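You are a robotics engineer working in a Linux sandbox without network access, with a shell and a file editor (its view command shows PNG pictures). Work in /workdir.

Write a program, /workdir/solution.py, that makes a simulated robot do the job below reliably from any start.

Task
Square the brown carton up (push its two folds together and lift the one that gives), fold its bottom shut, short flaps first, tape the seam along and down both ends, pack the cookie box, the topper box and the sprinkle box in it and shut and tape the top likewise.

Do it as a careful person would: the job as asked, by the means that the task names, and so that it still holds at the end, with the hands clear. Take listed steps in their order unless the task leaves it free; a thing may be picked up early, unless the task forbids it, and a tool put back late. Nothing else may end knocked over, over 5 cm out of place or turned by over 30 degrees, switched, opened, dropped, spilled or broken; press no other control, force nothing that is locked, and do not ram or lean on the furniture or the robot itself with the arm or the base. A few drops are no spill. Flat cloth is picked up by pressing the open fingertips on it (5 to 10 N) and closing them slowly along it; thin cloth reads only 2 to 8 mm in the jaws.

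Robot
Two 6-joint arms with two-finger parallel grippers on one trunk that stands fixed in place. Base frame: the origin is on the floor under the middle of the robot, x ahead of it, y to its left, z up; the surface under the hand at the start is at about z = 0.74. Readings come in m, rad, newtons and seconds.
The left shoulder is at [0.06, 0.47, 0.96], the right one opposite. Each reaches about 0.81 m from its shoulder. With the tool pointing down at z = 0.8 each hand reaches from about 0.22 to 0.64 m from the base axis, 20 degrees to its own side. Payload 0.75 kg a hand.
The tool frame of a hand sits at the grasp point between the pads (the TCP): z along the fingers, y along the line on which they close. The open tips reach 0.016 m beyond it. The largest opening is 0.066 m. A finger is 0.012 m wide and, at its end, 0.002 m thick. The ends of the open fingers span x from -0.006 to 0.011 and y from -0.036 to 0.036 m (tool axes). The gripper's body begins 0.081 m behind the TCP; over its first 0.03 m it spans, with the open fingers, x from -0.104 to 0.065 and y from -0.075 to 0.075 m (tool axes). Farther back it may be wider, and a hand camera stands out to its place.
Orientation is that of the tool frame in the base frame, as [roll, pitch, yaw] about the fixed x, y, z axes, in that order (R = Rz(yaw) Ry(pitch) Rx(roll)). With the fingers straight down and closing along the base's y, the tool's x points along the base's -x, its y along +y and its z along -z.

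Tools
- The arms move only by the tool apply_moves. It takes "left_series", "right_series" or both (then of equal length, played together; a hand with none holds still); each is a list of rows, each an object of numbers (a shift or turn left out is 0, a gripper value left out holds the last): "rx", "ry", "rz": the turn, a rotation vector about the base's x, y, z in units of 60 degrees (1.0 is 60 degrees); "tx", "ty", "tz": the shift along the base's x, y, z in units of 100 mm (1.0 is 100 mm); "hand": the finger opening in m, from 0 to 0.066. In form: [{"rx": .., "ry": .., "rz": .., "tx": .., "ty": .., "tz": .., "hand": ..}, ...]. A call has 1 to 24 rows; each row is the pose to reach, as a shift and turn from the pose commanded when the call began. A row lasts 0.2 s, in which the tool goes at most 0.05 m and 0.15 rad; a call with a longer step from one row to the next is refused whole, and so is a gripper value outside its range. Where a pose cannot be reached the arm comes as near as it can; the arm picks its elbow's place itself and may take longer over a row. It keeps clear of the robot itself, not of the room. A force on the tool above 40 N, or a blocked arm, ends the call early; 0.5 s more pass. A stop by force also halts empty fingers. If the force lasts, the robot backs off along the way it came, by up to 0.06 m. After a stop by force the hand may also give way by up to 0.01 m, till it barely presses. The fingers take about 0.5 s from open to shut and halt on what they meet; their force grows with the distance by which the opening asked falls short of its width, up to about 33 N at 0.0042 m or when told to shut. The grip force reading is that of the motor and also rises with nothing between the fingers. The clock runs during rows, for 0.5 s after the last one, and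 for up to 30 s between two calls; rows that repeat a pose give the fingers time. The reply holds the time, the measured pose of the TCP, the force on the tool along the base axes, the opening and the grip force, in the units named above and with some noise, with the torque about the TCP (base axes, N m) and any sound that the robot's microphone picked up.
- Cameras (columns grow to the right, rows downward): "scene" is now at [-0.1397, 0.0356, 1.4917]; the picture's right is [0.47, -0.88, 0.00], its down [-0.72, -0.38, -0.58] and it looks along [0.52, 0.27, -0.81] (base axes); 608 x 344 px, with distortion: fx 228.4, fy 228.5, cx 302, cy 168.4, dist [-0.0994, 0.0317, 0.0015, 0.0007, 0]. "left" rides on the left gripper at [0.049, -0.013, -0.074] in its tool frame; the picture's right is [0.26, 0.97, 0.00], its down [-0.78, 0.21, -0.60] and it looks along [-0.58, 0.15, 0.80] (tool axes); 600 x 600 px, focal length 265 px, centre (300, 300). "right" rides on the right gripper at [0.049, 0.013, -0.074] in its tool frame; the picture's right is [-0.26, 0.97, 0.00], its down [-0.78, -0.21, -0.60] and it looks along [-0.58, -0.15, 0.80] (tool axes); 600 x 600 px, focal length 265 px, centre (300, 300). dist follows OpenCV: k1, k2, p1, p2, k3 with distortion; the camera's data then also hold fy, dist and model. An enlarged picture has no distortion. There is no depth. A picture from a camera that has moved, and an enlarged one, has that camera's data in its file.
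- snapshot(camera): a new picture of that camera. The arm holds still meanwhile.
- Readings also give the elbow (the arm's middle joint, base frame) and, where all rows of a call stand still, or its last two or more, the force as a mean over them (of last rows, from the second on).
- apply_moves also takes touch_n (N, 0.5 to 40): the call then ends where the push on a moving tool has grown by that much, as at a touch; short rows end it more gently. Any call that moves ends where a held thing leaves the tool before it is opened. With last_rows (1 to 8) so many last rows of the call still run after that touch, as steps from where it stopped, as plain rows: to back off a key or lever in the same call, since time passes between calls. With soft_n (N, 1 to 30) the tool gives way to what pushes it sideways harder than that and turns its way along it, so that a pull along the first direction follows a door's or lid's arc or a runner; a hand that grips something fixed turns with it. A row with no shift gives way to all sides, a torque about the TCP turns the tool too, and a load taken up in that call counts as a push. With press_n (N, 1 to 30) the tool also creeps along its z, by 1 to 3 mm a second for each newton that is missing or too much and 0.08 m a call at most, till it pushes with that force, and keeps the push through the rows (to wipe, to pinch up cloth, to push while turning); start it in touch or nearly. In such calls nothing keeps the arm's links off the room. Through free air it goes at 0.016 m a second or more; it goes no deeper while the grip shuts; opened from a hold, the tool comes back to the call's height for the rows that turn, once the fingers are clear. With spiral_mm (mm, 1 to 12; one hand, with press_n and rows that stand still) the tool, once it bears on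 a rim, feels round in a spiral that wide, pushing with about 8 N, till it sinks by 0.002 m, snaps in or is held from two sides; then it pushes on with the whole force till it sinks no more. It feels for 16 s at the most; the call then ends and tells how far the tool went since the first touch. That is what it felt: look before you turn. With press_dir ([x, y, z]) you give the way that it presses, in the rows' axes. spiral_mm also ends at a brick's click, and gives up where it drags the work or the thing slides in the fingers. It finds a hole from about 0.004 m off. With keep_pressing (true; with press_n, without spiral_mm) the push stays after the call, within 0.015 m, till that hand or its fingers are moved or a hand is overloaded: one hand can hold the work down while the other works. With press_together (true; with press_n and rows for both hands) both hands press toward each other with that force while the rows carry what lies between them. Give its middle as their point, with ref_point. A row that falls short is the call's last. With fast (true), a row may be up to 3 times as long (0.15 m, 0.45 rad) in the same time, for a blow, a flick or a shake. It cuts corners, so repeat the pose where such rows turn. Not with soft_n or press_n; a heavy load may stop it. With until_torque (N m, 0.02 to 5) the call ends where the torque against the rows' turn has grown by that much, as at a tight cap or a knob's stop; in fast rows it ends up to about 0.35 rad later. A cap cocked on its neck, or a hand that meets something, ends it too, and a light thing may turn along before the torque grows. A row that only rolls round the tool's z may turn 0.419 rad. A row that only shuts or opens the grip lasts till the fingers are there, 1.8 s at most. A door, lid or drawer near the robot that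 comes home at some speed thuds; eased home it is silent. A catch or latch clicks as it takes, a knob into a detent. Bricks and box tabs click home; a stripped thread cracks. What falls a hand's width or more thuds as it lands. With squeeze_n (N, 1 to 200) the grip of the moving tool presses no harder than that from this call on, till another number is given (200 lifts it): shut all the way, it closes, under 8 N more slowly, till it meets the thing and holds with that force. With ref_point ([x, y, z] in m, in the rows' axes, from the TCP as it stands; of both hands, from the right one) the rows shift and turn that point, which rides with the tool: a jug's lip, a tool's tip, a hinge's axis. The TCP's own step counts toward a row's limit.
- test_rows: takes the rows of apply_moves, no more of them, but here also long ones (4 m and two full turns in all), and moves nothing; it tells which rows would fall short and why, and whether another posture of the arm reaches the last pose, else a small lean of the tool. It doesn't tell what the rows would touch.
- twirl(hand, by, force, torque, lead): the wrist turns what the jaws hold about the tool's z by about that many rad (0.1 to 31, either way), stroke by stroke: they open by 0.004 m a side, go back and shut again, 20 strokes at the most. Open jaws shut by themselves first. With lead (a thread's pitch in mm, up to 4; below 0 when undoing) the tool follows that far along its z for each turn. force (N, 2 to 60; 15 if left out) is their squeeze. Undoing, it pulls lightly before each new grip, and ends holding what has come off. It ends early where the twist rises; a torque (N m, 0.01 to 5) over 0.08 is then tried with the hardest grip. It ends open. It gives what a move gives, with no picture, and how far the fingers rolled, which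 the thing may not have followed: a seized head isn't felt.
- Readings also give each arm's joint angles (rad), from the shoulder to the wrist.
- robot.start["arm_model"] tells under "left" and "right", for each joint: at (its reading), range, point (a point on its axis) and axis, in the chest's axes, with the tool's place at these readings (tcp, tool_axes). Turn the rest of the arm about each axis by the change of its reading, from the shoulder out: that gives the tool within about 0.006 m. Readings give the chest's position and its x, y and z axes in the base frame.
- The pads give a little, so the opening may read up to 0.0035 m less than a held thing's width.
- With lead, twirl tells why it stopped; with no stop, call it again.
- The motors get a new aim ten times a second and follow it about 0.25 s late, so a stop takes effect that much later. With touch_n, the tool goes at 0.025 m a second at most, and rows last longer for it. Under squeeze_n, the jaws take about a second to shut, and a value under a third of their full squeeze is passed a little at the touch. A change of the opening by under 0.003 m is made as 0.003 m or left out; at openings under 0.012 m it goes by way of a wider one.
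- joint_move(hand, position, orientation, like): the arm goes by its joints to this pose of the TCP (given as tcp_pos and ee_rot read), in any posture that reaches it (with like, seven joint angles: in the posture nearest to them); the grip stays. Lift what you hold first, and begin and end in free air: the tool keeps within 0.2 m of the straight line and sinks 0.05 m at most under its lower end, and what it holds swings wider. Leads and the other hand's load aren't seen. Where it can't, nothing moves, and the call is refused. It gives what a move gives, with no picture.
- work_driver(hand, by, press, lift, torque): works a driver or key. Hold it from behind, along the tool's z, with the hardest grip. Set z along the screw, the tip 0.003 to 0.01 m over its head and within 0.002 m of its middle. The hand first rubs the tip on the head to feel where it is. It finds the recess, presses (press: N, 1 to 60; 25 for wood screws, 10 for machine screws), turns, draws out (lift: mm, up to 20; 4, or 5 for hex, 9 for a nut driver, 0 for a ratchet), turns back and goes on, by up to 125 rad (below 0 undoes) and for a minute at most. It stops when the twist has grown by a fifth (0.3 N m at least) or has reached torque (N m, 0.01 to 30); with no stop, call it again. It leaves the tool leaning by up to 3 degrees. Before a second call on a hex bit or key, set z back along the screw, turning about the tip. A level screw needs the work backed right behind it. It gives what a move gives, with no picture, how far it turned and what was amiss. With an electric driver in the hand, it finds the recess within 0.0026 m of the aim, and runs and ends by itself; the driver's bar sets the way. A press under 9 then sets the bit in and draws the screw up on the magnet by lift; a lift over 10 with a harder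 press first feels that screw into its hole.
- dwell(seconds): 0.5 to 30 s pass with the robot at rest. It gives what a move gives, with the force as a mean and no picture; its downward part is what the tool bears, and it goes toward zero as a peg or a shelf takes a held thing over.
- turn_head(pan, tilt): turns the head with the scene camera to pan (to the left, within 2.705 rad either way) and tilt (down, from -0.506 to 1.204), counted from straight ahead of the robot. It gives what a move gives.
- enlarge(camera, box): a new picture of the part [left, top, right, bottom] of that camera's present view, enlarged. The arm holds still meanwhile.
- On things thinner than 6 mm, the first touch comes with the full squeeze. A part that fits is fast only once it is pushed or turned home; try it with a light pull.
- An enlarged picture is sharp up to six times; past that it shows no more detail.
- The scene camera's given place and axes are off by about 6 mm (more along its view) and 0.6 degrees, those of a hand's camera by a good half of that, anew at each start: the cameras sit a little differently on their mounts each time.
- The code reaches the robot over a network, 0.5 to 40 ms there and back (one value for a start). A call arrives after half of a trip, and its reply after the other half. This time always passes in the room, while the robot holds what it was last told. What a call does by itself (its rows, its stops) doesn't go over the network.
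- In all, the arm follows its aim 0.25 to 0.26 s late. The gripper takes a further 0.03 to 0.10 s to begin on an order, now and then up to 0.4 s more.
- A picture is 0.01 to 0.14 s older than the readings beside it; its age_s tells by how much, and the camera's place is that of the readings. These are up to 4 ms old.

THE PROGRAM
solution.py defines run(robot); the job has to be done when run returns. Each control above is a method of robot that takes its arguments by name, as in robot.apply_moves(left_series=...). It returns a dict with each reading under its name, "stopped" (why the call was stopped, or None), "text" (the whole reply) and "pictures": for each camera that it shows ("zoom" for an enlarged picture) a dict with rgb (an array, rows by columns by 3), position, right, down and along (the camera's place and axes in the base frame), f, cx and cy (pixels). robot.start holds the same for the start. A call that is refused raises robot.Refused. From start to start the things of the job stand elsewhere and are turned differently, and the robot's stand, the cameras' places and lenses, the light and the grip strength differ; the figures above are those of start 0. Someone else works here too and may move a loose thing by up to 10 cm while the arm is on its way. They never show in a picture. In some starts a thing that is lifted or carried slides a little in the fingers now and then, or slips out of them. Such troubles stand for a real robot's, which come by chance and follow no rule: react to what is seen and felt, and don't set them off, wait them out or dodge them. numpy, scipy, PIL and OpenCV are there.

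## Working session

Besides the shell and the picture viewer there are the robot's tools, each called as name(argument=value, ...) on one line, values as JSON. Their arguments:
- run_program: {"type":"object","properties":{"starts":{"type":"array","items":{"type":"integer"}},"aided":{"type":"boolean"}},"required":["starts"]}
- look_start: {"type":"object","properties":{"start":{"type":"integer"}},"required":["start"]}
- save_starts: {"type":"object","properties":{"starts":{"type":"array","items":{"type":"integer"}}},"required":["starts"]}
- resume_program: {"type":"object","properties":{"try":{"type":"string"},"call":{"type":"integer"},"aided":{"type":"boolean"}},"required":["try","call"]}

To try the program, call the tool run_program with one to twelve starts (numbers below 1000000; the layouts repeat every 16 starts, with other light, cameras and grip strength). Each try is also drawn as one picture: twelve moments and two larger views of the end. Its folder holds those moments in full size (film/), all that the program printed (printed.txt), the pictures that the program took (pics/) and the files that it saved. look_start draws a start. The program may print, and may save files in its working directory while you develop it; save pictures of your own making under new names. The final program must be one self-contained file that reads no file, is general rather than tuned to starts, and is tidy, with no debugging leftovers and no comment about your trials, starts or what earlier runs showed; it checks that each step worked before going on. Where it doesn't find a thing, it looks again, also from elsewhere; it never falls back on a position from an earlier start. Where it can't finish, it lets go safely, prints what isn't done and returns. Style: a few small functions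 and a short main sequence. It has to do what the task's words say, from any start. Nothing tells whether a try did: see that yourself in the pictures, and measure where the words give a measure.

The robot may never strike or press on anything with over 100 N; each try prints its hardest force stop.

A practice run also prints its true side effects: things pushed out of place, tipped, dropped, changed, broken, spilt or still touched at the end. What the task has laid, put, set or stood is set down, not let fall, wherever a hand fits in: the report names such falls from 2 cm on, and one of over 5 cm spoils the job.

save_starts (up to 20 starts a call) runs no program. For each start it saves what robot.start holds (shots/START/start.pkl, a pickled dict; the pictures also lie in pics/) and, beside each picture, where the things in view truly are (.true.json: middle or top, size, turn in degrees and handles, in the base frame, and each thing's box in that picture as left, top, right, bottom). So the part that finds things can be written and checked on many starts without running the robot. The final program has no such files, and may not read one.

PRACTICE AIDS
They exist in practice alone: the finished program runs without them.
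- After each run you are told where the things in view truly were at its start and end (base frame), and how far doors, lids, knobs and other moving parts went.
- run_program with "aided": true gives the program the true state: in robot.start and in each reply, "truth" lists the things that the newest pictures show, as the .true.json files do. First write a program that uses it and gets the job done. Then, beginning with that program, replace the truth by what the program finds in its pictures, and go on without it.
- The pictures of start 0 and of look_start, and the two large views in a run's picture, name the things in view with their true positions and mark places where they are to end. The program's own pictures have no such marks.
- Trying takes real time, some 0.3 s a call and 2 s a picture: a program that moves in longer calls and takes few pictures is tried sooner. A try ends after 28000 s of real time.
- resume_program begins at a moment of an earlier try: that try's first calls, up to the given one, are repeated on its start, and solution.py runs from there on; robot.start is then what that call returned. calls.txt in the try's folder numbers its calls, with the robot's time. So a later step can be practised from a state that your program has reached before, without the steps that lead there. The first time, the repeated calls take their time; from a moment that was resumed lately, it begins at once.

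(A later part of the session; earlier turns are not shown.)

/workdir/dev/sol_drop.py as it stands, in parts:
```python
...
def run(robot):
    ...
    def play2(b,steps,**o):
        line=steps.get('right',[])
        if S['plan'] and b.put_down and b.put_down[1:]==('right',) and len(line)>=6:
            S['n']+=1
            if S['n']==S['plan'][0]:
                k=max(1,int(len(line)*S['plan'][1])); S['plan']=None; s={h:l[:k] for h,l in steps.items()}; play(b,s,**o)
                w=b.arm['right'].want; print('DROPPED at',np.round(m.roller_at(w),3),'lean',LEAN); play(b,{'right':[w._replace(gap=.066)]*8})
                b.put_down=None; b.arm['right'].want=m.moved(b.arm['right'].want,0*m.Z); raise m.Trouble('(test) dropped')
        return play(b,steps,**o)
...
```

run_program(starts=[72,73,74,75,76,77,80,81,84,85,86,87], aided=true)

```text
start 72: the program ran to its end; ended at 550 s after 292 calls; force stops 0; side effects: none; picture: runs/077_start72/film.png
truly, at the start (base frame, m): brown carton middle [0.423, 0.14, 0.742], turned -90.0 degrees; cookie box middle [0.437, 0.342, 0.759], turned 0.0 degrees; brown carton inside top [0.381, 0.14, 0.818], turned -90.0 degrees; topper box middle [0.613, 0.227, 0.757], turned -118.0 degrees; sprinkle box middle [0.621, -0.114, 0.758], turned -77.0 degrees; brown carton back bottom flap middle [0.337, -0.01, 0.751], turned to 0.0 degrees (shut 90.0, open 0.0); brown carton back wall middle [0.423, -0.01, 0.751], turned to 178.0 degrees (shut 90.0, open 0.0); brown carton back top flap middle [0.509, -0.01, 0.751], turned to 0.0 degrees (shut 90.0, open 0.0); brown carton front bottom flap middle [0.337, 0.14, 0.742], turned to 0.0 degrees (shut 90.0, open 0.0); brown carton left bottom flap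 middle [0.341, 0.175, 0.748], turned to 0.0 degrees (shut 90.0, open 0.0); brown carton left wall middle [0.423, 0.175, 0.748], turned to 2.0 degrees (shut 90.0, open 0.0); brown carton front top flap middle [0.509, 0.14, 0.742], turned to 0.0 degrees (shut 90.0, open 0.0); brown carton left top flap middle [0.505, 0.175, 0.748], turned to 0.0 degrees (shut 90.0, open 0.0); red tape gun middle [0.452, -0.321, 0.769], turned 10.0 degrees
truly, at the end (base frame, m): brown carton middle [0.347, -0.054, 0.864], turned -28.0 degrees; cookie box middle [0.531, 0.342, 0.759], turned 3.0 degrees; brown carton inside top [0.383, 0.013, 0.906], turned -28.0 degrees; topper box middle [0.594, 0.256, 0.757], turned -115.0 degrees; sprinkle box middle [0.541, -0.16, 0.758], turned -99.0 degrees; small dropper bottle middle [0.358, -0.529, 0.773], turned -115.0 degrees; red tape gun middle [0.453, -0.328, 0.769], turned 7.0 degrees; small dropper bottle middle [0.398, -0.571, 0.773], turned -90.0 degrees; small dropper bottle middle [0.358, -0.613, 0.773], turned -65.0 degrees; brown carton back bottom flap middle [0.407, 0.053, 0.935], turned to 53.4 degrees (shut 90.0, open 0.0); brown carton left wall middle [0.286, 0.065, 0.864], turned to 88.8 degrees (shut 90.0, open 0.0); brown carton left bottom flap middle [0.319, 0.047, 0.906], turned to 93.4 degrees (shut 90.0, open 0.0); brown carton back wall middle [0.422, 0.08, 0.864], turned to 91.2 degrees (shut 90.0, open 0.0); small dropper bottle middle [0.398, -0.655, 0.773], turned -115.0 degrees; brown carton front bottom flap middle [0.362, -0.027, 0.935], turned to 53.0 degrees (shut 90.0, open 0.0); small dropper bottle middle [0.358, -0.697, 0.773], turned -90.0 degrees
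truly, parts that move: brown carton back bottom flap turns from 90 (shut) to 0 (open) degrees: 0 at the start, 0 to 90.5 on the way, 53.4 at the end; brown carton back wall turns from 90 (shut) to 0 (open) degrees: 178 at the start, 45 to 178 on the way, 91.2 at the end; brown carton back top flap turns from 90 (shut) to 0 (open) degrees: 0 at the start, -1.5 to 3.4 on the way, 1.4 at the end; brown carton front bottom flap turns from 90 (shut) to 0 (open) degrees: 0 at the start, -0.9 to 90.4 on the way, 53 at the end; brown carton left bottom flap turns from 90 (shut) to 0 (open) degrees: 0 at the start, -2.3 to 155 on the way, 93.4 at the end; brown carton left wall turns from 90 (shut) to 0 (open) degrees: 2 at the start, 2 to 135 on the way, 88.8 at the end; brown carton front top flap turns from 90 (shut) to 0 (open) degrees: 0 at the start, -1.7 to 3.4 on the way, 0.1 at the end; brown carton left top flap turns from 90 (shut) to 0 (open) degrees: 0 at the start, 0 to 0 on the way, 0 at the end
Trouble: (test) dropped
stop before end call 292 rt 1525

start 73: the program ran to its end; ended at 567 s after 300 calls; force stops 0; side effects: none; picture: runs/077_start73/film.png
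truly, at the start (base frame, m): brown carton middle [0.403, 0.156, 0.742], turned -79.0 degrees; cookie box middle [0.357, 0.359, 0.759], turned -105.0 degrees; brown carton inside top [0.362, 0.148, 0.818], turned -79.0 degrees; topper box middle [0.617, 0.263, 0.757], turned 78.0 degrees; sprinkle box middle [0.537, -0.158, 0.758], turned 6.0 degrees; brown carton back bottom flap middle [0.347, -0.008, 0.751], turned to 0.0 degrees (shut 90.0, open 0.0); brown carton back wall middle [0.432, 0.009, 0.751], turned to 178.0 degrees (shut 90.0, open 0.0); brown carton front bottom flap middle [0.319, 0.139, 0.742], turned to 0.0 degrees (shut 90.0, open 0.0); brown carton left bottom flap middle [0.316, 0.175, 0.748], turned to 0.0 degrees (shut 90.0, open 0.0); brown carton left wall middle [0.397, 0.19, 0.748], turned to 2.0 degrees (shut 90.0, open 0.0); brown carton back top flap middle [0.517, 0.025, 0.751], turned to 0.0 degrees (shut 90.0, open 0.0); brown carton left top flap middle [0.477, 0.206, 0.748], turned to 0.0 degrees (shut 90.0, open 0.0); brown carton front top flap middle [0.488, 0.172, 0.742], turned to 0.0 degrees (shut 90.0, open 0.0); red tape gun middle [0.456, -0.324, 0.769], turned 4.0 degrees
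truly, at the end (base frame, m): brown carton middle [0.37, -0.059, 0.864], turned -26.0 degrees; cookie box middle [0.504, 0.391, 0.759], turned -101.0 degrees; brown carton inside top [0.403, 0.01, 0.906], turned -26.0 degrees; topper box middle [0.589, 0.262, 0.757], turned 77.0 degrees; sprinkle box middle [0.592, -0.036, 0.758], turned -37.0 degrees; small dropper bottle middle [0.358, -0.529, 0.773], turned -115.0 degrees; small dropper bottle middle [0.398, -0.571, 0.773], turned -90.0 degrees; red tape gun middle [0.459, -0.33, 0.769], turned 3.0 degrees; small dropper bottle middle [0.358, -0.613, 0.773], turned -65.0 degrees; small dropper bottle middle [0.398, -0.655, 0.773], turned -115.0 degrees; brown carton back bottom flap middle [0.42, 0.053, 0.935], turned to 53.3 degrees (shut 90.0, open 0.0); brown carton left bottom flap middle [0.336, 0.044, 0.906], turned to 93.8 degrees (shut 90.0, open 0.0); brown carton left wall middle [0.301, 0.06, 0.864], turned to 91.5 degrees (shut 90.0, open 0.0); brown carton back wall middle [0.433, 0.081, 0.864], turned to 88.5 degrees (shut 90.0, open 0.0); brown carton front bottom flap middle [0.383, -0.032, 0.935], turned to 53.3 degrees (shut 90.0, open 0.0); small dropper bottle middle [0.358, -0.697, 0.773], turned -90.0 degrees
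truly, parts that move: brown carton back bottom flap turns from 90 (shut) to 0 (open) degrees: 0 at the start, 0 to 90.5 on the way, 53.3 at the end; brown carton back wall turns from 90 (shut) to 0 (open) degrees: 178 at the start, 45 to 178 on the way, 88.5 at the end; brown carton front bottom flap turns from 90 (shut) to 0 (open) degrees: 0 at the start, -1.2 to 90.4 on the way, 53.3 at the end; brown carton left bottom flap turns from 90 (shut) to 0 (open) degrees: 0 at the start, -0.5 to 155.6 on the way, 93.8 at the end; brown carton left wall turns from 90 (shut) to 0 (open) degrees: 2 at the start, 2 to 135 on the way, 91.5 at the end; brown carton back top flap turns from 90 (shut) to 0 (open) degrees: 0 at the start, -1.4 to 3.1 on the way, 1.4 at the end; brown carton left top flap turns from 90 (shut) to 0 (open) degrees: 0 at the start, 0 to 0 on the way, -0 at the end; brown carton front top flap turns from 90 (shut) to 0 (open) degrees: 0 at the start, -2 to 3.1 on the way, -0 at the end
Trouble: (test) dropped
stop before end call 300 rt 1634

start 74: the program ran to its end; ended at 1389 s after 590 calls; force stops 0; side effects: none; picture: runs/077_start74/film.png
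truly, at the start (base frame, m): brown carton middle [0.392, 0.167, 0.742], turned 1.0 degrees; cookie box middle [0.548, 0.383, 0.759], turned -126.0 degrees; brown carton inside top [0.392, 0.125, 0.818], turned 1.0 degrees; topper box middle [0.391, 0.394, 0.757], turned -60.0 degrees; sprinkle box middle [0.55, -0.141, 0.758], turned 77.0 degrees; brown carton front top flap middle [0.391, 0.253, 0.742], turned to 0.0 degrees (shut 90.0, open 0.0); brown carton left top flap middle [0.356, 0.249, 0.748], turned to 0.0 degrees (shut 90.0, open 0.0); brown carton back top flap middle [0.541, 0.255, 0.751], turned to 0.0 degrees (shut 90.0, open 0.0); brown carton left bottom flap middle [0.357, 0.084, 0.748], turned to 0.0 degrees (shut 90.0, open 0.0); brown carton left wall middle [0.357, 0.167, 0.748], turned to 2.0 degrees (shut 90.0, open 0.0); brown carton front bottom flap middle [0.392, 0.081, 0.742], turned to 0.1 degrees (shut 90.0, open 0.0); brown carton back wall middle [0.542, 0.168, 0.751], turned to 178.0 degrees (shut 90.0, open 0.0); brown carton back bottom flap middle [0.542, 0.082, 0.751], turned to 0.0 degrees (shut 90.0, open 0.0); red tape gun middle [0.445, -0.319, 0.769], turned 0.0 degrees
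truly, at the end (base frame, m): brown carton middle [0.358, -0.062, 0.864], turned -28.0 degrees; cookie box middle [0.548, 0.383, 0.759], turned -126.0 degrees; brown carton inside top [0.394, 0.006, 0.906], turned -28.0 degrees; topper box middle [0.396, 0.469, 0.757], turned -48.0 degrees; sprinkle box middle [0.516, -0.188, 0.758], turned 89.0 degrees; small dropper bottle middle [0.358, -0.529, 0.773], turned -115.0 degrees; small dropper bottle middle [0.398, -0.571, 0.773], turned -90.0 degrees; small dropper bottle middle [0.358, -0.613, 0.773], turned -65.0 degrees; small dropper bottle middle [0.398, -0.655, 0.773], turned -115.0 degrees; brown carton left wall middle [0.294, 0.058, 0.864], turned to 90.2 degrees (shut 90.0, open 0.0); brown carton left bottom flap middle [0.328, 0.04, 0.906], turned to 93.2 degrees (shut 90.0, open 0.0); brown carton back bottom flap middle [0.414, 0.047, 0.935], turned to 53.3 degrees (shut 90.0, open 0.0); brown carton back wall middle [0.429, 0.074, 0.864], turned to 89.8 degrees (shut 90.0, open 0.0); brown carton front bottom flap middle [0.372, -0.035, 0.935], turned to 53.4 degrees (shut 90.0, open 0.0); small dropper bottle middle [0.358, -0.697, 0.773], turned -90.0 degrees; colour holder middle [0.468, -0.655, 0.753], turned -90.0 degrees
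truly, parts that move: brown carton front top flap turns from 90 (shut) to 0 (open) degrees: 0 at the start, -1.9 to 2.8 on the way, 0.6 at the end; brown carton left top flap turns from 90 (shut) to 0 (open) degrees: 0 at the start, 0 to 0.5 on the way, 0.1 at the end; brown carton back top flap turns from 90 (shut) to 0 (open) degrees: 0 at the start, -1.2 to 3.2 on the way, 0.6 at the end; brown carton left bottom flap turns from 90 (shut) to 0 (open) degrees: 0 at the start, -1.1 to 155.3 on the way, 93.2 at the end; brown carton left wall turns from 90 (shut) to 0 (open) degrees: 2 at the start, 2 to 135 on the way, 90.2 at the end; brown carton front bottom flap turns from 90 (shut) to 0 (open) degrees: 0.1 at the start, -0.7 to 90.5 on the way, 53.4 at the end; brown carton back wall turns from 90 (shut) to 0 (open) degrees: 178 at the start, 45 to 178 on the way, 89.8 at the end; brown carton back bottom flap turns from 90 (shut) to 0 (open) degrees: 0 at the start, 0 to 90.5 on the way, 53.3 at the end
Trouble: the gun is nowhere to be seen
stop before end call 590 rt 3724

start 75: the program ran to its end; ended at 658 s after 334 calls; force stops 0; side effects: none; picture: runs/077_start75/film.png
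truly, at the start (base frame, m): brown carton middle [0.423, 0.14, 0.742], turned -90.0 degrees; cookie box middle [0.619, 0.215, 0.759], turned -132.0 degrees; brown carton inside top [0.381, 0.14, 0.818], turned -90.0 degrees; topper box middle [0.625, 0.426, 0.757], turned 88.0 degrees; sprinkle box middle [0.505, -0.179, 0.758], turned 169.0 degrees; brown carton back bottom flap middle [0.337, -0.01, 0.751], turned to 0.0 degrees (shut 90.0, open 0.0); brown carton left bottom flap middle [0.341, 0.175, 0.748], turned to 0.0 degrees (shut 90.0, open 0.0); brown carton back wall middle [0.423, -0.01, 0.751], turned to 178.0 degrees (shut 90.0, open 0.0); brown carton left wall middle [0.423, 0.175, 0.748], turned to 2.0 degrees (shut 90.0, open 0.0); brown carton front bottom flap middle [0.337, 0.14, 0.742], turned to 0.0 degrees (shut 90.0, open 0.0); brown carton left top flap middle [0.505, 0.175, 0.748], turned to 0.0 degrees (shut 90.0, open 0.0); brown carton back top flap middle [0.509, -0.01, 0.751], turned to 0.0 degrees (shut 90.0, open 0.0); brown carton front top flap middle [0.509, 0.14, 0.742], turned to 0.0 degrees (shut 90.0, open 0.0); red tape gun middle [0.452, -0.321, 0.769], turned 10.0 degrees
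truly, at the end (base frame, m): brown carton middle [0.373, -0.052, 0.864], turned -28.0 degrees; cookie box middle [0.55, 0.345, 0.759], turned -88.0 degrees; brown carton inside top [0.41, 0.015, 0.906], turned -28.0 degrees; topper box middle [0.625, 0.426, 0.757], turned 88.0 degrees; sprinkle box middle [0.571, -0.15, 0.758], turned -166.0 degrees; small dropper bottle middle [0.358, -0.529, 0.773], turned -115.0 degrees; small dropper bottle middle [0.398, -0.571, 0.773], turned -90.0 degrees; small dropper bottle middle [0.358, -0.613, 0.773], turned -65.0 degrees; brown carton left wall middle [0.31, 0.069, 0.864], turned to 90.7 degrees (shut 90.0, open 0.0); brown carton left bottom flap middle [0.344, 0.052, 0.906], turned to 93.8 degrees (shut 90.0, open 0.0); small dropper bottle middle [0.398, -0.655, 0.773], turned -115.0 degrees; brown carton back bottom flap middle [0.43, 0.057, 0.935], turned to 53.3 degrees (shut 90.0, open 0.0); brown carton back wall middle [0.444, 0.084, 0.864], turned to 89.3 degrees (shut 90.0, open 0.0); brown carton front bottom flap middle [0.388, -0.025, 0.935], turned to 53.3 degrees (shut 90.0, open 0.0); small dropper bottle middle [0.358, -0.697, 0.773], turned -90.0 degrees; colour holder middle [0.468, -0.655, 0.753], turned -90.0 degrees
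truly, parts that move: brown carton back bottom flap turns from 90 (shut) to 0 (open) degrees: 0 at the start, 0 to 90.5 on the way, 53.3 at the end; brown carton left bottom flap turns from 90 (shut) to 0 (open) degrees: 0 at the start, -0.2 to 155.7 on the way, 93.8 at the end; brown carton back wall turns from 90 (shut) to 0 (open) degrees: 178 at the start, 45 to 178 on the way, 89.3 at the end; brown carton left wall turns from 90 (shut) to 0 (open) degrees: 2 at the start, 2 to 135 on the way, 90.7 at the end; brown carton front bottom flap turns from 90 (shut) to 0 (open) degrees: 0 at the start, -1.3 to 90.5 on the way, 53.3 at the end; brown carton left top flap turns from 90 (shut) to 0 (open) degrees: 0 at the start, -0.1 to 2.4 on the way, 0.8 at the end; brown carton back top flap turns from 90 (shut) to 0 (open) degrees: 0 at the start, -1.4 to 4.5 on the way, 1.6 at the end; brown carton front top flap turns from 90 (shut) to 0 (open) degrees: 0 at the start, -3.3 to 3 on the way, -0.9 at the end
Trouble: the gun is nowhere to be seen
stop before end call 334 rt 1874

start 76: the program ran to its end; ended at 555 s after 267 calls; force stops 0; side effects: none; picture: runs/077_start76/film.png
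truly, at the start (base frame, m): brown carton middle [0.479, 0.144, 0.742], turned -118.0 degrees; cookie box middle [0.378, 0.411, 0.759], turned -59.0 degrees; brown carton inside top [0.441, 0.164, 0.818], turned -118.0 degrees; topper box middle [0.621, 0.362, 0.757], turned -39.0 degrees; sprinkle box middle [0.548, -0.12, 0.758], turned 45.0 degrees; brown carton back bottom flap middle [0.333, 0.051, 0.751], turned to 0.0 degrees (shut 90.0, open 0.0); brown carton back wall middle [0.409, 0.011, 0.751], turned to 178.0 degrees (shut 90.0, open 0.0); brown carton back top flap middle [0.486, -0.028, 0.751], turned to 0.0 degrees (shut 90.0, open 0.0); brown carton front bottom flap middle [0.402, 0.184, 0.742], turned to 0.0 degrees (shut 90.0, open 0.0); brown carton left bottom flap middle [0.422, 0.214, 0.748], turned to 0.0 degrees (shut 90.0, open 0.0); brown carton left wall middle [0.495, 0.175, 0.748], turned to 2.0 degrees (shut 90.0, open 0.0); brown carton front top flap middle [0.555, 0.104, 0.742], turned to 0.0 degrees (shut 90.0, open 0.0); brown carton left top flap middle [0.568, 0.137, 0.748], turned to 0.0 degrees (shut 90.0, open 0.0); red tape gun middle [0.438, -0.314, 0.769], turned 18.0 degrees
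truly, at the end (base frame, m): brown carton middle [0.328, -0.036, 0.864], turned -32.0 degrees; cookie box middle [0.379, 0.488, 0.759], turned -44.0 degrees; brown carton inside top [0.368, 0.03, 0.906], turned -32.0 degrees; topper box middle [0.621, 0.362, 0.757], turned -39.0 degrees; sprinkle box middle [0.55, -0.177, 0.758], turned 41.0 degrees; small dropper bottle middle [0.358, -0.529, 0.773], turned -115.0 degrees; red tape gun middle [0.444, -0.321, 0.769], turned 15.0 degrees; small dropper bottle middle [0.398, -0.571, 0.773], turned -90.0 degrees; small dropper bottle middle [0.358, -0.613, 0.773], turned -65.0 degrees; brown carton left wall middle [0.276, 0.087, 0.864], turned to 87.4 degrees (shut 90.0, open 0.0); brown carton left bottom flap middle [0.307, 0.066, 0.906], turned to 93.8 degrees (shut 90.0, open 0.0); brown carton back bottom flap middle [0.398, 0.065, 0.935], turned to 53.4 degrees (shut 90.0, open 0.0); brown carton back wall middle [0.414, 0.091, 0.864], turned to 92.6 degrees (shut 90.0, open 0.0); small dropper bottle middle [0.398, -0.655, 0.773], turned -115.0 degrees; small dropper bottle middle [0.358, -0.697, 0.773], turned -90.0 degrees; brown carton left top flap middle [0.276, 0.087, 0.782], turned to 0.0 degrees (shut 90.0, open 0.0)
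truly, parts that move: brown carton back bottom flap turns from 90 (shut) to 0 (open) degrees: 0 at the start, 0 to 90.7 on the way, 53.4 at the end; brown carton back wall turns from 90 (shut) to 0 (open) degrees: 178 at the start, 45 to 178 on the way, 92.6 at the end; brown carton back top flap turns from 90 (shut) to 0 (open) degrees: 0 at the start, -1.7 to 6.5 on the way, 1.4 at the end; brown carton front bottom flap turns from 90 (shut) to 0 (open) degrees: 0 at the start, -1.3 to 90.7 on the way, 53.4 at the end; brown carton left bottom flap turns from 90 (shut) to 0 (open) degrees: 0 at the start, -0.3 to 155.8 on the way, 93.8 at the end; brown carton left wall turns from 90 (shut) to 0 (open) degrees: 2 at the start, 2 to 135 on the way, 87.4 at the end; brown carton front top flap turns from 90 (shut) to 0 (open) degrees: 0 at the start, -2.5 to 3.7 on the way, -0 at the end; brown carton left top flap turns from 90 (shut) to 0 (open) degrees: 0 at the start, 0 to 0 on the way, 0 at the end
Trouble: (test) dropped
stop before end call 267 rt 1588

start 77: the program ran to its end; ended at 475 s after 217 calls; force stops 7, the hardest at 43 N; side effects: none; picture: runs/077_start77/film.png
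truly, at the start (base frame, m): brown carton middle [0.324, 0.243, 0.742], turned -80.0 degrees; cookie box middle [0.449, 0.414, 0.759], turned 170.0 degrees; brown carton inside top [0.282, 0.236, 0.818], turned -80.0 degrees; topper box middle [0.596, 0.278, 0.757], turned 12.0 degrees; sprinkle box middle [0.572, -0.066, 0.758], turned -8.0 degrees; brown carton back bottom flap middle [0.265, 0.08, 0.751], turned to 0.0 degrees (shut 90.0, open 0.0); brown carton back wall middle [0.35, 0.096, 0.751], turned to 178.0 degrees (shut 90.0, open 0.0); brown carton back top flap middle [0.435, 0.111, 0.751], turned to 0.0 degrees (shut 90.0, open 0.0); brown carton left top flap middle [0.399, 0.292, 0.748], turned to 0.0 degrees (shut 90.0, open 0.0); brown carton left wall middle [0.317, 0.278, 0.748], turned to 2.0 degrees (shut 90.0, open 0.0); brown carton front bottom flap middle [0.239, 0.228, 0.742], turned to 0.0 degrees (shut 90.0, open 0.0); brown carton front top flap middle [0.409, 0.258, 0.742], turned to 0.0 degrees (shut 90.0, open 0.0); brown carton left bottom flap middle [0.236, 0.263, 0.748], turned to 0.0 degrees (shut 90.0, open 0.0); red tape gun middle [0.412, -0.208, 0.769], turned 0.0 degrees
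truly, at the end (base frame, m): brown carton middle [0.381, -0.108, 0.864], turned -45.0 degrees; cookie box middle [0.521, 0.413, 0.759], turned 171.0 degrees; brown carton inside top [0.436, -0.054, 0.906], turned -45.0 degrees; topper box middle [0.598, 0.278, 0.757], turned 10.0 degrees; sprinkle box middle [0.605, -0.137, 0.758], turned -111.0 degrees; small dropper bottle middle [0.308, -0.429, 0.773], turned -115.0 degrees; small dropper bottle middle [0.348, -0.471, 0.773], turned -90.0 degrees; small dropper bottle middle [0.308, -0.513, 0.773], turned -65.0 degrees; small dropper bottle middle [0.348, -0.555, 0.773], turned -115.0 degrees; small dropper bottle middle [0.308, -0.597, 0.773], turned -90.0 degrees; colour holder middle [0.418, -0.555, 0.753], turned -90.0 degrees; brown carton front bottom flap middle [0.403, -0.087, 0.935], turned to 53.3 degrees (shut 90.0, open 0.0); small dropper bottle middle [0.348, -0.639, 0.773], turned -65.0 degrees; brown carton right bottom flap middle [0.491, -0.108, 0.906], turned to 93.9 degrees (shut 90.0, open 0.0); brown carton right wall middle [0.517, -0.136, 0.864], turned to 87.4 degrees (shut 90.0, open 0.0); small dropper bottle middle [0.308, -0.681, 0.773], turned -115.0 degrees
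truly, parts that move: brown carton back bottom flap turns from 90 (shut) to 0 (open) degrees: 0 at the start, -0.1 to 90.6 on the way, 53.4 at the end; brown carton back wall turns from 90 (shut) to 0 (open) degrees: 178 at the start, 45 to 178 on the way, 92.6 at the end; brown carton back top flap turns from 90 (shut) to 0 (open) degrees: 0 at the start, -1.8 to 9.9 on the way, 1.4 at the end; brown carton left top flap turns from 90 (shut) to 0 (open) degrees: 0 at the start, -0.2 to 0.7 on the way, -0.2 at the end; brown carton left wall turns from 90 (shut) to 0 (open) degrees: 2 at the start, 2 to 135 on the way, 87.4 at the end; brown carton front bottom flap turns from 90 (shut) to 0 (open) degrees: 0 at the start, -0.7 to 90.6 on the way, 53.3 at the end; brown carton front top flap turns from 90 (shut) to 0 (open) degrees: 0 at the start, -6 to 14.2 on the way, -0.7 at the end; brown carton left bottom flap turns from 90 (shut) to 0 (open) degrees: 0 at the start, -1.3 to 155.4 on the way, 93.5 at the end
Trouble: stopped in row 2 (right hand): the force on the tool passed its limit at 41 N (the readings are from 
stop before end call 217 rt 1356

start 80: the program ran to its end; ended at 936 s after 643 calls; force stops 0; side effects: none; picture: runs/077_start80/film.png
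truly, at the start (base frame, m): brown carton middle [0.351, 0.137, 0.742], turned -71.0 degrees; cookie box middle [0.591, 0.167, 0.759], turned 154.0 degrees; brown carton inside top [0.312, 0.124, 0.818], turned -71.0 degrees; topper box middle [0.59, 0.387, 0.757], turned -179.0 degrees; sprinkle box middle [0.588, -0.134, 0.758], turned 13.0 degrees; brown carton back bottom flap middle [0.319, -0.033, 0.751], turned to 0.0 degrees (shut 90.0, open 0.0); brown carton back wall middle [0.4, -0.005, 0.751], turned to 178.0 degrees (shut 90.0, open 0.0); brown carton front bottom flap middle [0.27, 0.109, 0.742], turned to 0.0 degrees (shut 90.0, open 0.0); brown carton left bottom flap middle [0.262, 0.144, 0.748], turned to 0.0 degrees (shut 90.0, open 0.0); brown carton back top flap middle [0.482, 0.024, 0.751], turned to 0.0 degrees (shut 90.0, open 0.0); brown carton left wall middle [0.34, 0.17, 0.748], turned to 2.0 degrees (shut 90.0, open 0.0); brown carton front top flap middle [0.433, 0.165, 0.742], turned to 0.0 degrees (shut 90.0, open 0.0); brown carton left top flap middle [0.418, 0.197, 0.748], turned to 0.0 degrees (shut 90.0, open 0.0); red tape gun middle [0.468, -0.303, 0.769], turned 20.0 degrees
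truly, at the end (base frame, m): brown carton middle [0.353, -0.064, 0.864], turned -27.0 degrees; cookie box middle [0.527, 0.312, 0.759], turned 168.0 degrees; brown carton inside top [0.389, 0.004, 0.906], turned -27.0 degrees; topper box middle [0.59, 0.387, 0.757], turned -179.0 degrees; sprinkle box middle [0.583, -0.114, 0.758], turned -10.0 degrees; small dropper bottle middle [0.308, -0.529, 0.773], turned -115.0 degrees; small dropper bottle middle [0.348, -0.571, 0.773], turned -90.0 degrees; small dropper bottle middle [0.308, -0.613, 0.773], turned -65.0 degrees; small dropper bottle middle [0.348, -0.655, 0.773], turned -115.0 degrees; red tape gun middle [0.499, -0.165, 0.781], turned -136.0 degrees; brown carton front bottom flap middle [0.368, -0.037, 0.935], turned to 53.4 degrees (shut 90.0, open 0.0); brown carton back bottom flap middle [0.408, 0.046, 0.935], turned to 53.3 degrees (shut 90.0, open 0.0); brown carton left bottom flap middle [0.323, 0.039, 0.906], turned to 93.6 degrees (shut 90.0, open 0.0); brown carton left wall middle [0.289, 0.056, 0.864], turned to 90.7 degrees (shut 90.0, open 0.0); brown carton back wall middle [0.422, 0.073, 0.864], turned to 89.3 degrees (shut 90.0, open 0.0); colour holder middle [0.418, -0.655, 0.753], turned -90.0 degrees
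truly, parts that move: brown carton back bottom flap turns from 90 (shut) to 0 (open) degrees: 0 at the start, -1.5 to 90.5 on the way, 53.3 at the end; brown carton back wall turns from 90 (shut) to 0 (open) degrees: 178 at the start, 45 to 178 on the way, 89.3 at the end; brown carton front bottom flap turns from 90 (shut) to 0 (open) degrees: 0 at the start, -1.2 to 90.5 on the way, 53.4 at the end; brown carton left bottom flap turns from 90 (shut) to 0 (open) degrees: 0 at the start, -1.4 to 155.6 on the way, 93.6 at the end; brown carton back top flap turns from 90 (shut) to 0 (open) degrees: 0 at the start, -1.2 to 2.6 on the way, 0.7 at the end; brown carton left wall turns from 90 (shut) to 0 (open) degrees: 2 at the start, 2 to 135 on the way, 90.7 at the end; brown carton front top flap turns from 90 (shut) to 0 (open) degrees: 0 at the start, -1 to 2.9 on the way, 0.3 at the end; brown carton left top flap turns from 90 (shut) to 0 (open) degrees: 0 at the start, 0 to 2.9 on the way, 0.6 at the end
Trouble: the gun does not come to lie in its place
stop before end call 643 rt 2636

start 81: the program ran to its end; ended at 568 s after 290 calls; force stops 0; side effects: none; picture: runs/077_start81/film.png
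truly, at the start (base frame, m): brown carton middle [0.411, 0.215, 0.742], turned -117.0 degrees; cookie box middle [0.343, 0.423, 0.759], turned 58.0 degrees; brown carton inside top [0.373, 0.234, 0.818], turned -117.0 degrees; topper box middle [0.607, 0.373, 0.757], turned -74.0 degrees; sprinkle box middle [0.494, -0.097, 0.758], turned 51.0 degrees; brown carton back wall middle [0.343, 0.082, 0.751], turned to 178.0 degrees (shut 90.0, open 0.0); brown carton back bottom flap middle [0.266, 0.121, 0.751], turned to 0.0 degrees (shut 90.0, open 0.0); brown carton back top flap middle [0.42, 0.042, 0.751], turned to 0.0 degrees (shut 90.0, open 0.0); brown carton front bottom flap middle [0.334, 0.254, 0.742], turned to 0.0 degrees (shut 90.0, open 0.0); brown carton front top flap middle [0.488, 0.176, 0.742], turned to 0.0 degrees (shut 90.0, open 0.0); brown carton left wall middle [0.427, 0.246, 0.748], turned to 2.0 degrees (shut 90.0, open 0.0); brown carton left bottom flap middle [0.353, 0.284, 0.748], turned to 0.0 degrees (shut 90.0, open 0.0); brown carton left top flap middle [0.5, 0.209, 0.748], turned to 0.0 degrees (shut 90.0, open 0.0); red tape gun middle [0.466, -0.264, 0.769], turned 9.0 degrees
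truly, at the end (base frame, m): brown carton middle [0.349, -0.063, 0.864], turned -27.0 degrees; cookie box middle [0.317, 0.432, 0.759], turned 58.0 degrees; brown carton inside top [0.383, 0.005, 0.906], turned -27.0 degrees; topper box middle [0.607, 0.373, 0.757], turned -74.0 degrees; sprinkle box middle [0.684, -0.124, 0.758], turned 98.0 degrees; small dropper bottle middle [0.308, -0.479, 0.773], turned -115.0 degrees; small dropper bottle middle [0.348, -0.521, 0.773], turned -90.0 degrees; small dropper bottle middle [0.308, -0.563, 0.773], turned -65.0 degrees; small dropper bottle middle [0.348, -0.605, 0.773], turned -115.0 degrees; red tape gun middle [0.477, -0.271, 0.769], turned 8.0 degrees; small dropper bottle middle [0.308, -0.647, 0.773], turned -90.0 degrees; colour holder middle [0.418, -0.605, 0.753], turned -90.0 degrees; brown carton back bottom flap middle [0.4, 0.048, 0.935], turned to 53.3 degrees (shut 90.0, open 0.0); brown carton left bottom flap middle [0.316, 0.04, 0.906], turned to 93.7 degrees (shut 90.0, open 0.0); brown carton back wall middle [0.414, 0.076, 0.864], turned to 88.7 degrees (shut 90.0, open 0.0); brown carton left wall middle [0.281, 0.056, 0.864], turned to 91.3 degrees (shut 90.0, open 0.0)
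truly, parts that move: brown carton back wall turns from 90 (shut) to 0 (open) degrees: 178 at the start, 45 to 178 on the way, 88.7 at the end; brown carton back bottom flap turns from 90 (shut) to 0 (open) degrees: 0 at the start, 0 to 90.5 on the way, 53.3 at the end; brown carton back top flap turns from 90 (shut) to 0 (open) degrees: 0 at the start, -1.2 to 2.3 on the way, 0.6 at the end; brown carton front bottom flap turns from 90 (shut) to 0 (open) degrees: 0 at the start, -0.5 to 90.4 on the way, 53.3 at the end; brown carton front top flap turns from 90 (shut) to 0 (open) degrees: 0 at the start, -2.2 to 2.6 on the way, 0.5 at the end; brown carton left wall turns from 90 (shut) to 0 (open) degrees: 2 at the start, 2 to 135 on the way, 91.3 at the end; brown carton left bottom flap turns from 90 (shut) to 0 (open) degrees: 0 at the start, 0 to 155.3 on the way, 93.7 at the end; brown carton left top flap turns from 90 (shut) to 0 (open) degrees: 0 at the start, 0 to 0 on the way, 0 at the end
Trouble: (test) dropped
stop before end call 290 rt 1624

start 84: the program ran to its end; ended at 602 s after 319 calls; force stops 0; side effects: none; picture: runs/077_start84/film.png
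truly, at the start (base frame, m): brown carton middle [0.365, 0.117, 0.742], turned -62.0 degrees; cookie box middle [0.338, 0.437, 0.759], turned -24.0 degrees; brown carton inside top [0.328, 0.097, 0.818], turned -62.0 degrees; topper box middle [0.596, 0.212, 0.757], turned -17.0 degrees; sprinkle box middle [0.576, -0.162, 0.758], turned 56.0 degrees; brown carton left wall middle [0.349, 0.148, 0.748], turned to 2.0 degrees (shut 90.0, open 0.0); brown carton left top flap middle [0.421, 0.187, 0.748], turned to 0.0 degrees (shut 90.0, open 0.0); brown carton back bottom flap middle [0.36, -0.056, 0.751], turned to 0.0 degrees (shut 90.0, open 0.0); brown carton left bottom flap middle [0.276, 0.109, 0.748], turned to 0.0 degrees (shut 90.0, open 0.0); brown carton front top flap middle [0.441, 0.158, 0.742], turned to 0.0 degrees (shut 90.0, open 0.0); brown carton front bottom flap middle [0.289, 0.076, 0.742], turned to 0.0 degrees (shut 90.0, open 0.0); brown carton back wall middle [0.436, -0.015, 0.751], turned to 178.0 degrees (shut 90.0, open 0.0); brown carton back top flap middle [0.512, 0.026, 0.751], turned to 0.0 degrees (shut 90.0, open 0.0); red tape gun middle [0.43, -0.326, 0.769], turned 14.0 degrees
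truly, at the end (base frame, m): brown carton middle [0.351, -0.053, 0.864], turned -28.0 degrees; cookie box middle [0.342, 0.477, 0.759], turned -16.0 degrees; brown carton inside top [0.386, 0.015, 0.906], turned -28.0 degrees; topper box middle [0.519, 0.313, 0.757], turned -3.0 degrees; sprinkle box middle [0.607, -0.182, 0.758], turned 109.0 degrees; small dropper bottle middle [0.308, -0.529, 0.773], turned -115.0 degrees; red tape gun middle [0.433, -0.328, 0.769], turned 12.0 degrees; small dropper bottle middle [0.348, -0.571, 0.773], turned -90.0 degrees; small dropper bottle middle [0.308, -0.613, 0.773], turned -65.0 degrees; small dropper bottle middle [0.348, -0.655, 0.773], turned -115.0 degrees; brown carton back bottom flap middle [0.405, 0.057, 0.935], turned to 53.3 degrees (shut 90.0, open 0.0); brown carton left bottom flap middle [0.32, 0.051, 0.906], turned to 93.6 degrees (shut 90.0, open 0.0); brown carton left wall middle [0.286, 0.068, 0.864], turned to 90.9 degrees (shut 90.0, open 0.0); brown carton back wall middle [0.42, 0.085, 0.864], turned to 89.1 degrees (shut 90.0, open 0.0); brown carton front bottom flap middle [0.365, -0.026, 0.935], turned to 53.3 degrees (shut 90.0, open 0.0); colour holder middle [0.418, -0.655, 0.753], turned -90.0 degrees
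truly, parts that move: brown carton left wall turns from 90 (shut) to 0 (open) degrees: 2 at the start, 2 to 135 on the way, 90.9 at the end; brown carton left top flap turns from 90 (shut) to 0 (open) degrees: 0 at the start, 0 to 2.4 on the way, 0.8 at the end; brown carton back bottom flap turns from 90 (shut) to 0 (open) degrees: 0 at the start, 0 to 90.5 on the way, 53.3 at the end; brown carton left bottom flap turns from 90 (shut) to 0 (open) degrees: 0 at the start, -1.3 to 155.1 on the way, 93.6 at the end; brown carton front top flap turns from 90 (shut) to 0 (open) degrees: 0 at the start, -1.9 to 2.9 on the way, -0.5 at the end; brown carton front bottom flap turns from 90 (shut) to 0 (open) degrees: 0 at the start, -1.2 to 90.4 on the way, 53.3 at the end; brown carton back wall turns from 90 (shut) to 0 (open) degrees: 178 at the start, 45 to 178 on the way, 89.1 at the end; brown carton back top flap turns from 90 (shut) to 0 (open) degrees: 0 at the start, -1.3 to 3.3 on the way, 1.6 at the end
Trouble: (test) dropped
stop before end call 318 rt 1725

start 85: the program ran to its end; ended at 722 s after 319 calls; force stops 0; side effects: none; picture: runs/077_start85/film.png
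truly, at the start (base frame, m): brown carton middle [0.426, 0.137, 0.742], turned -83.0 degrees; cookie box middle [0.296, 0.398, 0.759], turned -134.0 degrees; brown carton inside top [0.384, 0.132, 0.818], turned -83.0 degrees; topper box middle [0.541, 0.361, 0.757], turned -118.0 degrees; sprinkle box middle [0.625, -0.099, 0.758], turned 102.0 degrees; brown carton back bottom flap middle [0.359, -0.022, 0.751], turned to 0.0 degrees (shut 90.0, open 0.0); brown carton front bottom flap middle [0.34, 0.126, 0.742], turned to 0.0 degrees (shut 90.0, open 0.0); brown carton left bottom flap middle [0.34, 0.162, 0.748], turned to 0.0 degrees (shut 90.0, open 0.0); brown carton back wall middle [0.444, -0.012, 0.751], turned to 178.0 degrees (shut 90.0, open 0.0); brown carton left wall middle [0.422, 0.172, 0.748], turned to 2.0 degrees (shut 90.0, open 0.0); brown carton back top flap middle [0.53, -0.001, 0.751], turned to 0.0 degrees (shut 90.0, open 0.0); brown carton left top flap middle [0.504, 0.182, 0.748], turned to 0.0 degrees (shut 90.0, open 0.0); brown carton front top flap middle [0.512, 0.147, 0.742], turned to 0.0 degrees (shut 90.0, open 0.0); red tape gun middle [0.463, -0.319, 0.769], turned 2.0 degrees
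truly, at the end (base frame, m): brown carton middle [0.348, -0.033, 0.864], turned -28.0 degrees; cookie box middle [0.291, 0.478, 0.759], turned -133.0 degrees; brown carton inside top [0.384, 0.034, 0.906], turned -28.0 degrees; topper box middle [0.541, 0.361, 0.757], turned -118.0 degrees; sprinkle box middle [0.537, -0.178, 0.758], turned 79.0 degrees; small dropper bottle middle [0.308, -0.529, 0.773], turned -115.0 degrees; small dropper bottle middle [0.348, -0.571, 0.773], turned -90.0 degrees; small dropper bottle middle [0.308, -0.613, 0.773], turned -65.0 degrees; red tape gun middle [0.466, -0.32, 0.769], turned 4.0 degrees; brown carton left wall middle [0.286, 0.087, 0.864], turned to 89.5 degrees (shut 90.0, open 0.0); brown carton left bottom flap middle [0.32, 0.069, 0.906], turned to 93.5 degrees (shut 90.0, open 0.0); brown carton back bottom flap middle [0.407, 0.075, 0.935], turned to 53.4 degrees (shut 90.0, open 0.0); brown carton back wall middle [0.422, 0.102, 0.864], turned to 90.5 degrees (shut 90.0, open 0.0); small dropper bottle middle [0.348, -0.655, 0.773], turned -115.0 degrees; small dropper bottle middle [0.308, -0.697, 0.773], turned -90.0 degrees; colour holder middle [0.418, -0.655, 0.753], turned -90.0 degrees
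truly, parts that move: brown carton back bottom flap turns from 90 (shut) to 0 (open) degrees: 0 at the start, 0 to 90.5 on the way, 53.4 at the end; brown carton front bottom flap turns from 90 (shut) to 0 (open) degrees: 0 at the start, -1.8 to 90.4 on the way, 53 at the end; brown carton left bottom flap turns from 90 (shut) to 0 (open) degrees: 0 at the start, -1.4 to 155.2 on the way, 93.5 at the end; brown carton back wall turns from 90 (shut) to 0 (open) degrees: 178 at the start, 45 to 178 on the way, 90.5 at the end; brown carton left wall turns from 90 (shut) to 0 (open) degrees: 2 at the start, 2 to 135 on the way, 89.5 at the end; brown carton back top flap turns from 90 (shut) to 0 (open) degrees: 0 at the start, -0.9 to 9 on the way, 1.4 at the end; brown carton left top flap turns from 90 (shut) to 0 (open) degrees: 0 at the start, 0 to 0 on the way, -0 at the end; brown carton front top flap turns from 90 (shut) to 0 (open) degrees: 0 at the start, -3.6 to 3.2 on the way, -0.6 at the end
Trouble: (test) dropped
stop before end call 319 rt 1955

start 86: the program ran to its end; ended at 587 s after 393 calls; force stops 1, the hardest at 40 N; side effects: none; picture: runs/077_start86/film.png
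truly, at the start (base frame, m): brown carton middle [0.464, 0.069, 0.742], turned -98.0 degrees; cookie box middle [0.72, 0.322, 0.759], turned -143.0 degrees; brown carton inside top [0.422, 0.075, 0.818], turned -98.0 degrees; topper box middle [0.686, 0.15, 0.757], turned 50.0 degrees; sprinkle box middle [0.633, -0.189, 0.758], turned 139.0 degrees; brown carton back bottom flap middle [0.358, -0.067, 0.751], turned to 0.0 degrees (shut 90.0, open 0.0); brown carton left bottom flap middle [0.387, 0.115, 0.748], turned to 0.0 degrees (shut 90.0, open 0.0); brown carton back wall middle [0.443, -0.079, 0.751], turned to 178.0 degrees (shut 90.0, open 0.0); brown carton left wall middle [0.468, 0.104, 0.748], turned to 2.0 degrees (shut 90.0, open 0.0); brown carton front bottom flap middle [0.378, 0.081, 0.742], turned to 0.0 degrees (shut 90.0, open 0.0); brown carton left top flap middle [0.55, 0.093, 0.748], turned to 0.0 degrees (shut 90.0, open 0.0); brown carton back top flap middle [0.529, -0.091, 0.751], turned to 0.0 degrees (shut 90.0, open 0.0); brown carton front top flap middle [0.549, 0.058, 0.742], turned to 0.0 degrees (shut 90.0, open 0.0); red tape gun middle [0.532, -0.335, 0.769], turned 8.0 degrees
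truly, at the end (base frame, m): brown carton middle [0.404, -0.053, 0.853], turned 37.0 degrees; cookie box middle [0.617, 0.385, 0.759], turned -141.0 degrees; brown carton inside top [0.49, -0.04, 0.857], turned 37.0 degrees; topper box middle [0.516, 0.335, 0.757], turned 58.0 degrees; sprinkle box middle [0.642, -0.185, 0.758], turned 161.0 degrees; small dropper bottle middle [0.408, -0.529, 0.773], turned -115.0 degrees; small dropper bottle middle [0.448, -0.571, 0.773], turned -90.0 degrees; small dropper bottle middle [0.408, -0.613, 0.773], turned -65.0 degrees; brown carton left top flap middle [0.411, 0.056, 0.965], turned to 0.7 degrees (shut 90.0, open 0.0); brown carton back top flap middle [0.473, 0.108, 0.854], turned to 1.3 degrees (shut 90.0, open 0.0); red tape gun middle [0.549, -0.342, 0.769], turned 2.0 degrees; small dropper bottle middle [0.448, -0.655, 0.773], turned -115.0 degrees; brown carton front bottom flap middle [0.471, -0.091, 0.855], turned to 52.6 degrees (shut 90.0, open 0.0); small dropper bottle middle [0.408, -0.697, 0.773], turned -90.0 degrees; brown carton left bottom flap middle [0.487, -0.044, 0.927], turned to 92.0 degrees (shut 90.0, open 0.0); brown carton front top flap middle [0.355, 0.018, 0.853], turned to 6.2 degrees (shut 90.0, open 0.0)
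truly, parts that move: brown carton back bottom flap turns from 90 (shut) to 0 (open) degrees: 0 at the start, 0 to 90.5 on the way, 52.3 at the end; brown carton left bottom flap turns from 90 (shut) to 0 (open) degrees: 0 at the start, -1.2 to 155.2 on the way, 92 at the end; brown carton back wall turns from 90 (shut) to 0 (open) degrees: 178 at the start, 45 to 178 on the way, 92.6 at the end; brown carton left wall turns from 90 (shut) to 0 (open) degrees: 2 at the start, 2 to 135 on the way, 87.4 at the end; brown carton front bottom flap turns from 90 (shut) to 0 (open) degrees: 0 at the start, -1.2 to 90.5 on the way, 52.6 at the end; brown carton left top flap turns from 90 (shut) to 0 (open) degrees: 0 at the start, 0 to 2.4 on the way, 0.7 at the end; brown carton back top flap turns from 90 (shut) to 0 (open) degrees: 0 at the start, 0 to 8 on the way, 1.3 at the end; brown carton front top flap turns from 90 (shut) to 0 (open) degrees: 0 at the start, -6.2 to 16 on the way, 6.2 at the end
Trouble: the carton is not seen as it should be: bottom shut
stop before end call 393 rt 1598

start 87: the program ran to its end; ended at 596 s after 317 calls; force stops 3, the hardest at 41 N; side effects: none; picture: runs/077_start87/film.png
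truly, at the start (base frame, m): brown carton middle [0.419, 0.026, 0.742], turned -107.0 degrees; cookie box middle [0.391, 0.32, 0.759], turned -148.0 degrees; brown carton inside top [0.379, 0.038, 0.818], turned -107.0 degrees; topper box middle [0.512, 0.263, 0.757], turned 104.0 degrees; sprinkle box middle [0.634, -0.058, 0.758], turned -57.0 degrees; brown carton back bottom flap middle [0.293, -0.092, 0.751], turned to 0.0 degrees (shut 90.0, open 0.0); brown carton back wall middle [0.375, -0.118, 0.751], turned to 178.0 degrees (shut 90.0, open 0.0); brown carton left bottom flap middle [0.351, 0.083, 0.748], turned to 0.0 degrees (shut 90.0, open 0.0); brown carton front bottom flap middle [0.337, 0.051, 0.742], turned to 0.0 degrees (shut 90.0, open 0.0); brown carton left wall middle [0.43, 0.059, 0.748], turned to 2.0 degrees (shut 90.0, open 0.0); brown carton back top flap middle [0.458, -0.143, 0.751], turned to 0.0 degrees (shut 90.0, open 0.0); brown carton front top flap middle [0.502, 0.0, 0.742], turned to 0.0 degrees (shut 90.0, open 0.0); brown carton left top flap middle [0.508, 0.035, 0.748], turned to 0.0 degrees (shut 90.0, open 0.0); red tape gun middle [0.545, -0.271, 0.769], turned 27.0 degrees
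truly, at the end (base frame, m): brown carton middle [0.503, 0.008, 0.864], turned -4.0 degrees; cookie box middle [0.333, 0.447, 0.759], turned -128.0 degrees; brown carton inside top [0.508, 0.085, 0.906], turned -4.0 degrees; topper box middle [0.517, 0.339, 0.757], turned 107.0 degrees; sprinkle box middle [0.318, -0.406, 0.758], turned -52.0 degrees; small dropper bottle middle [0.358, -0.529, 0.773], turned -115.0 degrees; small dropper bottle middle [0.398, -0.571, 0.773], turned -90.0 degrees; small dropper bottle middle [0.358, -0.613, 0.773], turned -65.0 degrees; brown carton back bottom flap middle [0.505, 0.131, 0.935], turned to 53.3 degrees (shut 90.0, open 0.0); brown carton back wall middle [0.507, 0.162, 0.863], turned to 88.0 degrees (shut 90.0, open 0.0); brown carton left bottom flap middle [0.432, 0.091, 0.906], turned to 93.3 degrees (shut 90.0, open 0.0); brown carton left wall middle [0.393, 0.092, 0.864], turned to 92.0 degrees (shut 90.0, open 0.0); small dropper bottle middle [0.398, -0.655, 0.773], turned -115.0 degrees; red tape gun middle [0.543, -0.278, 0.769], turned 25.0 degrees; small dropper bottle middle [0.358, -0.697, 0.773], turned -90.0 degrees; brown carton back top flap middle [0.507, 0.157, 0.778], turned to 7.7 degrees (shut 90.0, open 0.0)
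truly, parts that move: brown carton back bottom flap turns from 90 (shut) to 0 (open) degrees: 0 at the start, 0 to 90.5 on the way, 53.3 at the end; brown carton back wall turns from 90 (shut) to 0 (open) degrees: 178 at the start, 45 to 178 on the way, 88 at the end; brown carton left bottom flap turns from 90 (shut) to 0 (open) degrees: 0 at the start, -1 to 155.6 on the way, 93.3 at the end; brown carton front bottom flap turns from 90 (shut) to 0 (open) degrees: 0 at the start, -1 to 90.7 on the way, 53.4 at the end; brown carton left wall turns from 90 (shut) to 0 (open) degrees: 2 at the start, 2 to 135 on the way, 92 at the end; brown carton back top flap turns from 90 (shut) to 0 (open) degrees: 0 at the start, -1.1 to 19.9 on the way, 7.7 at the end; brown carton front top flap turns from 90 (shut) to 0 (open) degrees: 0 at the start, -19.6 to 2.7 on the way, -5.1 at the end; brown carton left top flap turns from 90 (shut) to 0 (open) degrees: 0 at the start, -0.2 to 1.4 on the way, -0.1 at the end
Trouble: it found no way there; nothing moved
stop before end call 316 rt 1703
```

```bash
cd /workdir; for d in runs/077_*; do echo "== ${d##*start}"; grep -E "^DROPPED|^ACT|^RESULT|^Trouble" $d/log.txt | grep -v "test) dropped" | sed -E 's/DROPPED at /\n  D/; s/ACT (push|draw|lay)[a-z_]*/\1/; s/Trouble: stopped in row [0-9]+ \(([a-z]+) hand\): the (force|held).*/!\2-\1/; s/Trouble: (.{0,26}).*/!\1/; s/RESULT (True|False) tries ([0-9]) rt ([0-9]+).*/=> \1 t\2 \3s/' | tr '\n' ' ' | sed 's/ *D\[/\n  D[/g' | cut -c1-330; echo; done
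```

```text
== 72

  D[ 0.436 -0.226  0.953] lean 10 draw draw draw lay !held-right draw lay => True t2 505s
  D[ 0.438 -0.148  0.974] lean 10 draw draw draw lay => True t1 355s
  D[ 0.568 -0.358  0.86 ] lean 10 draw draw lay => True t1 222s 

== 73

  D[ 0.488 -0.275  0.922] lean 40 draw draw draw !the sprinkle box is nowher draw lay => True t2 558s
  D[ 0.439 -0.173  0.969] lean 40 draw lay => True t1 283s
  D[ 0.507 -0.285  0.915] lean 40 draw draw draw lay => True t1 317s 

== 74

  D[ 0.438 -0.147  0.974] lean 10 push push push push push push push push !the gun does not come to l push push push push push push push push !the gun does not come to l push push push push push push push push !the gun does not come to l push push push push push push push push !the gun does not come to l push push push push push

== 75
!the carton did not open
  D[ 0.437 -0.174  0.969] lean 40 draw lay => True t1 266s
  D[ 0.515 -0.3    0.905] lean 40 push !the gun is nowhere to be s !the gun is nowhere to be s !the gun is nowhere to be s !the gun is nowhere to be s !the gun is nowhere to be s !the gun is nowhere to be s !the gun is nowhere to be s => False t3 1101s 

== 76

  D[ 0.49  -0.277  0.899] lean 10 draw lay => True t1 279s
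  D[ 0.446 -0.239  0.933] lean 10 draw draw lay !held-right draw => True t2 462s
  D[ 0.438 -0.108  0.974] lean 10 push push push draw lay => True t1 386s 

== 77

  D[ 0.532 -0.276  0.862] lean 40 draw draw !force-right draw draw !force-right draw !force-right draw !force-right !force-right !force-right !force-right => False t3 876s 

== 80

  D[ 0.42  -0.176  0.974] lean 10 lay => True t1 224s
  D[ 0.575 -0.318  0.86 ] lean 10 push push push push push push push push !the gun does not come to l push push push push push push push push !the gun does not come to l push push push push push push push push !the gun does not come to l push push push push push push push push !the gun does not come to l push push push push push

== 81

  D[ 0.432 -0.176  0.969] lean 40 lay => True t1 254s
  D[ 0.574 -0.298  0.877] lean 40 draw lay draw => True t1 334s
  D[ 0.478 -0.254  0.934] lean 40 draw draw lay => True t1 305s
  D[ 0.448 -0.133  0.964] lean 40 push lay => True t1 261s 

== 84

  D[ 0.448 -0.246  0.933] lean 10 draw lay => True t1 268s
  D[ 0.423 -0.171  0.974] lean 10 draw lay => True t1 262s
  D[ 0.547 -0.358  0.86 ] lean 10 draw draw lay => True t1 318s
  D[ 0.433 -0.223  0.953] lean 10 lay => True t1 162s !it found no way there; not
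  D[ 0.424 -0.17   0.974] lean 10 draw lay => True t2 233s 

== 85

  D[ 0.518 -0.296  0.905] lean 40 draw draw draw lay => True t1 444s
  D[ 0.45  -0.114  0.964] lean 40 draw draw draw lay => True t1 542s
  D[ 0.601 -0.366  0.856] lean 40 push push push push draw draw lay => True t1 478s 

== 86

  D[ 0.448 -0.168  0.974] lean 10 draw draw draw draw draw draw !force-right draw draw push draw lay => True t2 702s !the carton is not seen as  !the carton is not seen as  !the carton is not seen as  !the carton is not seen as  !the carton is not seen as  !the carton is not seen as  !the carton is not seen as  !the carton is no

== 87

  D[ 0.436 -0.13   0.964] lean 40 push !force-right push !force-right !force-right push !stopped in row 3 (right ha lay !a hand does not reach its  draw !the sprinkle box is nowher draw lay => True t3 924s
  D[ 0.687 -0.273  0.857] lean 40 !it found no way there; not draw lay => True t2 280s 
```

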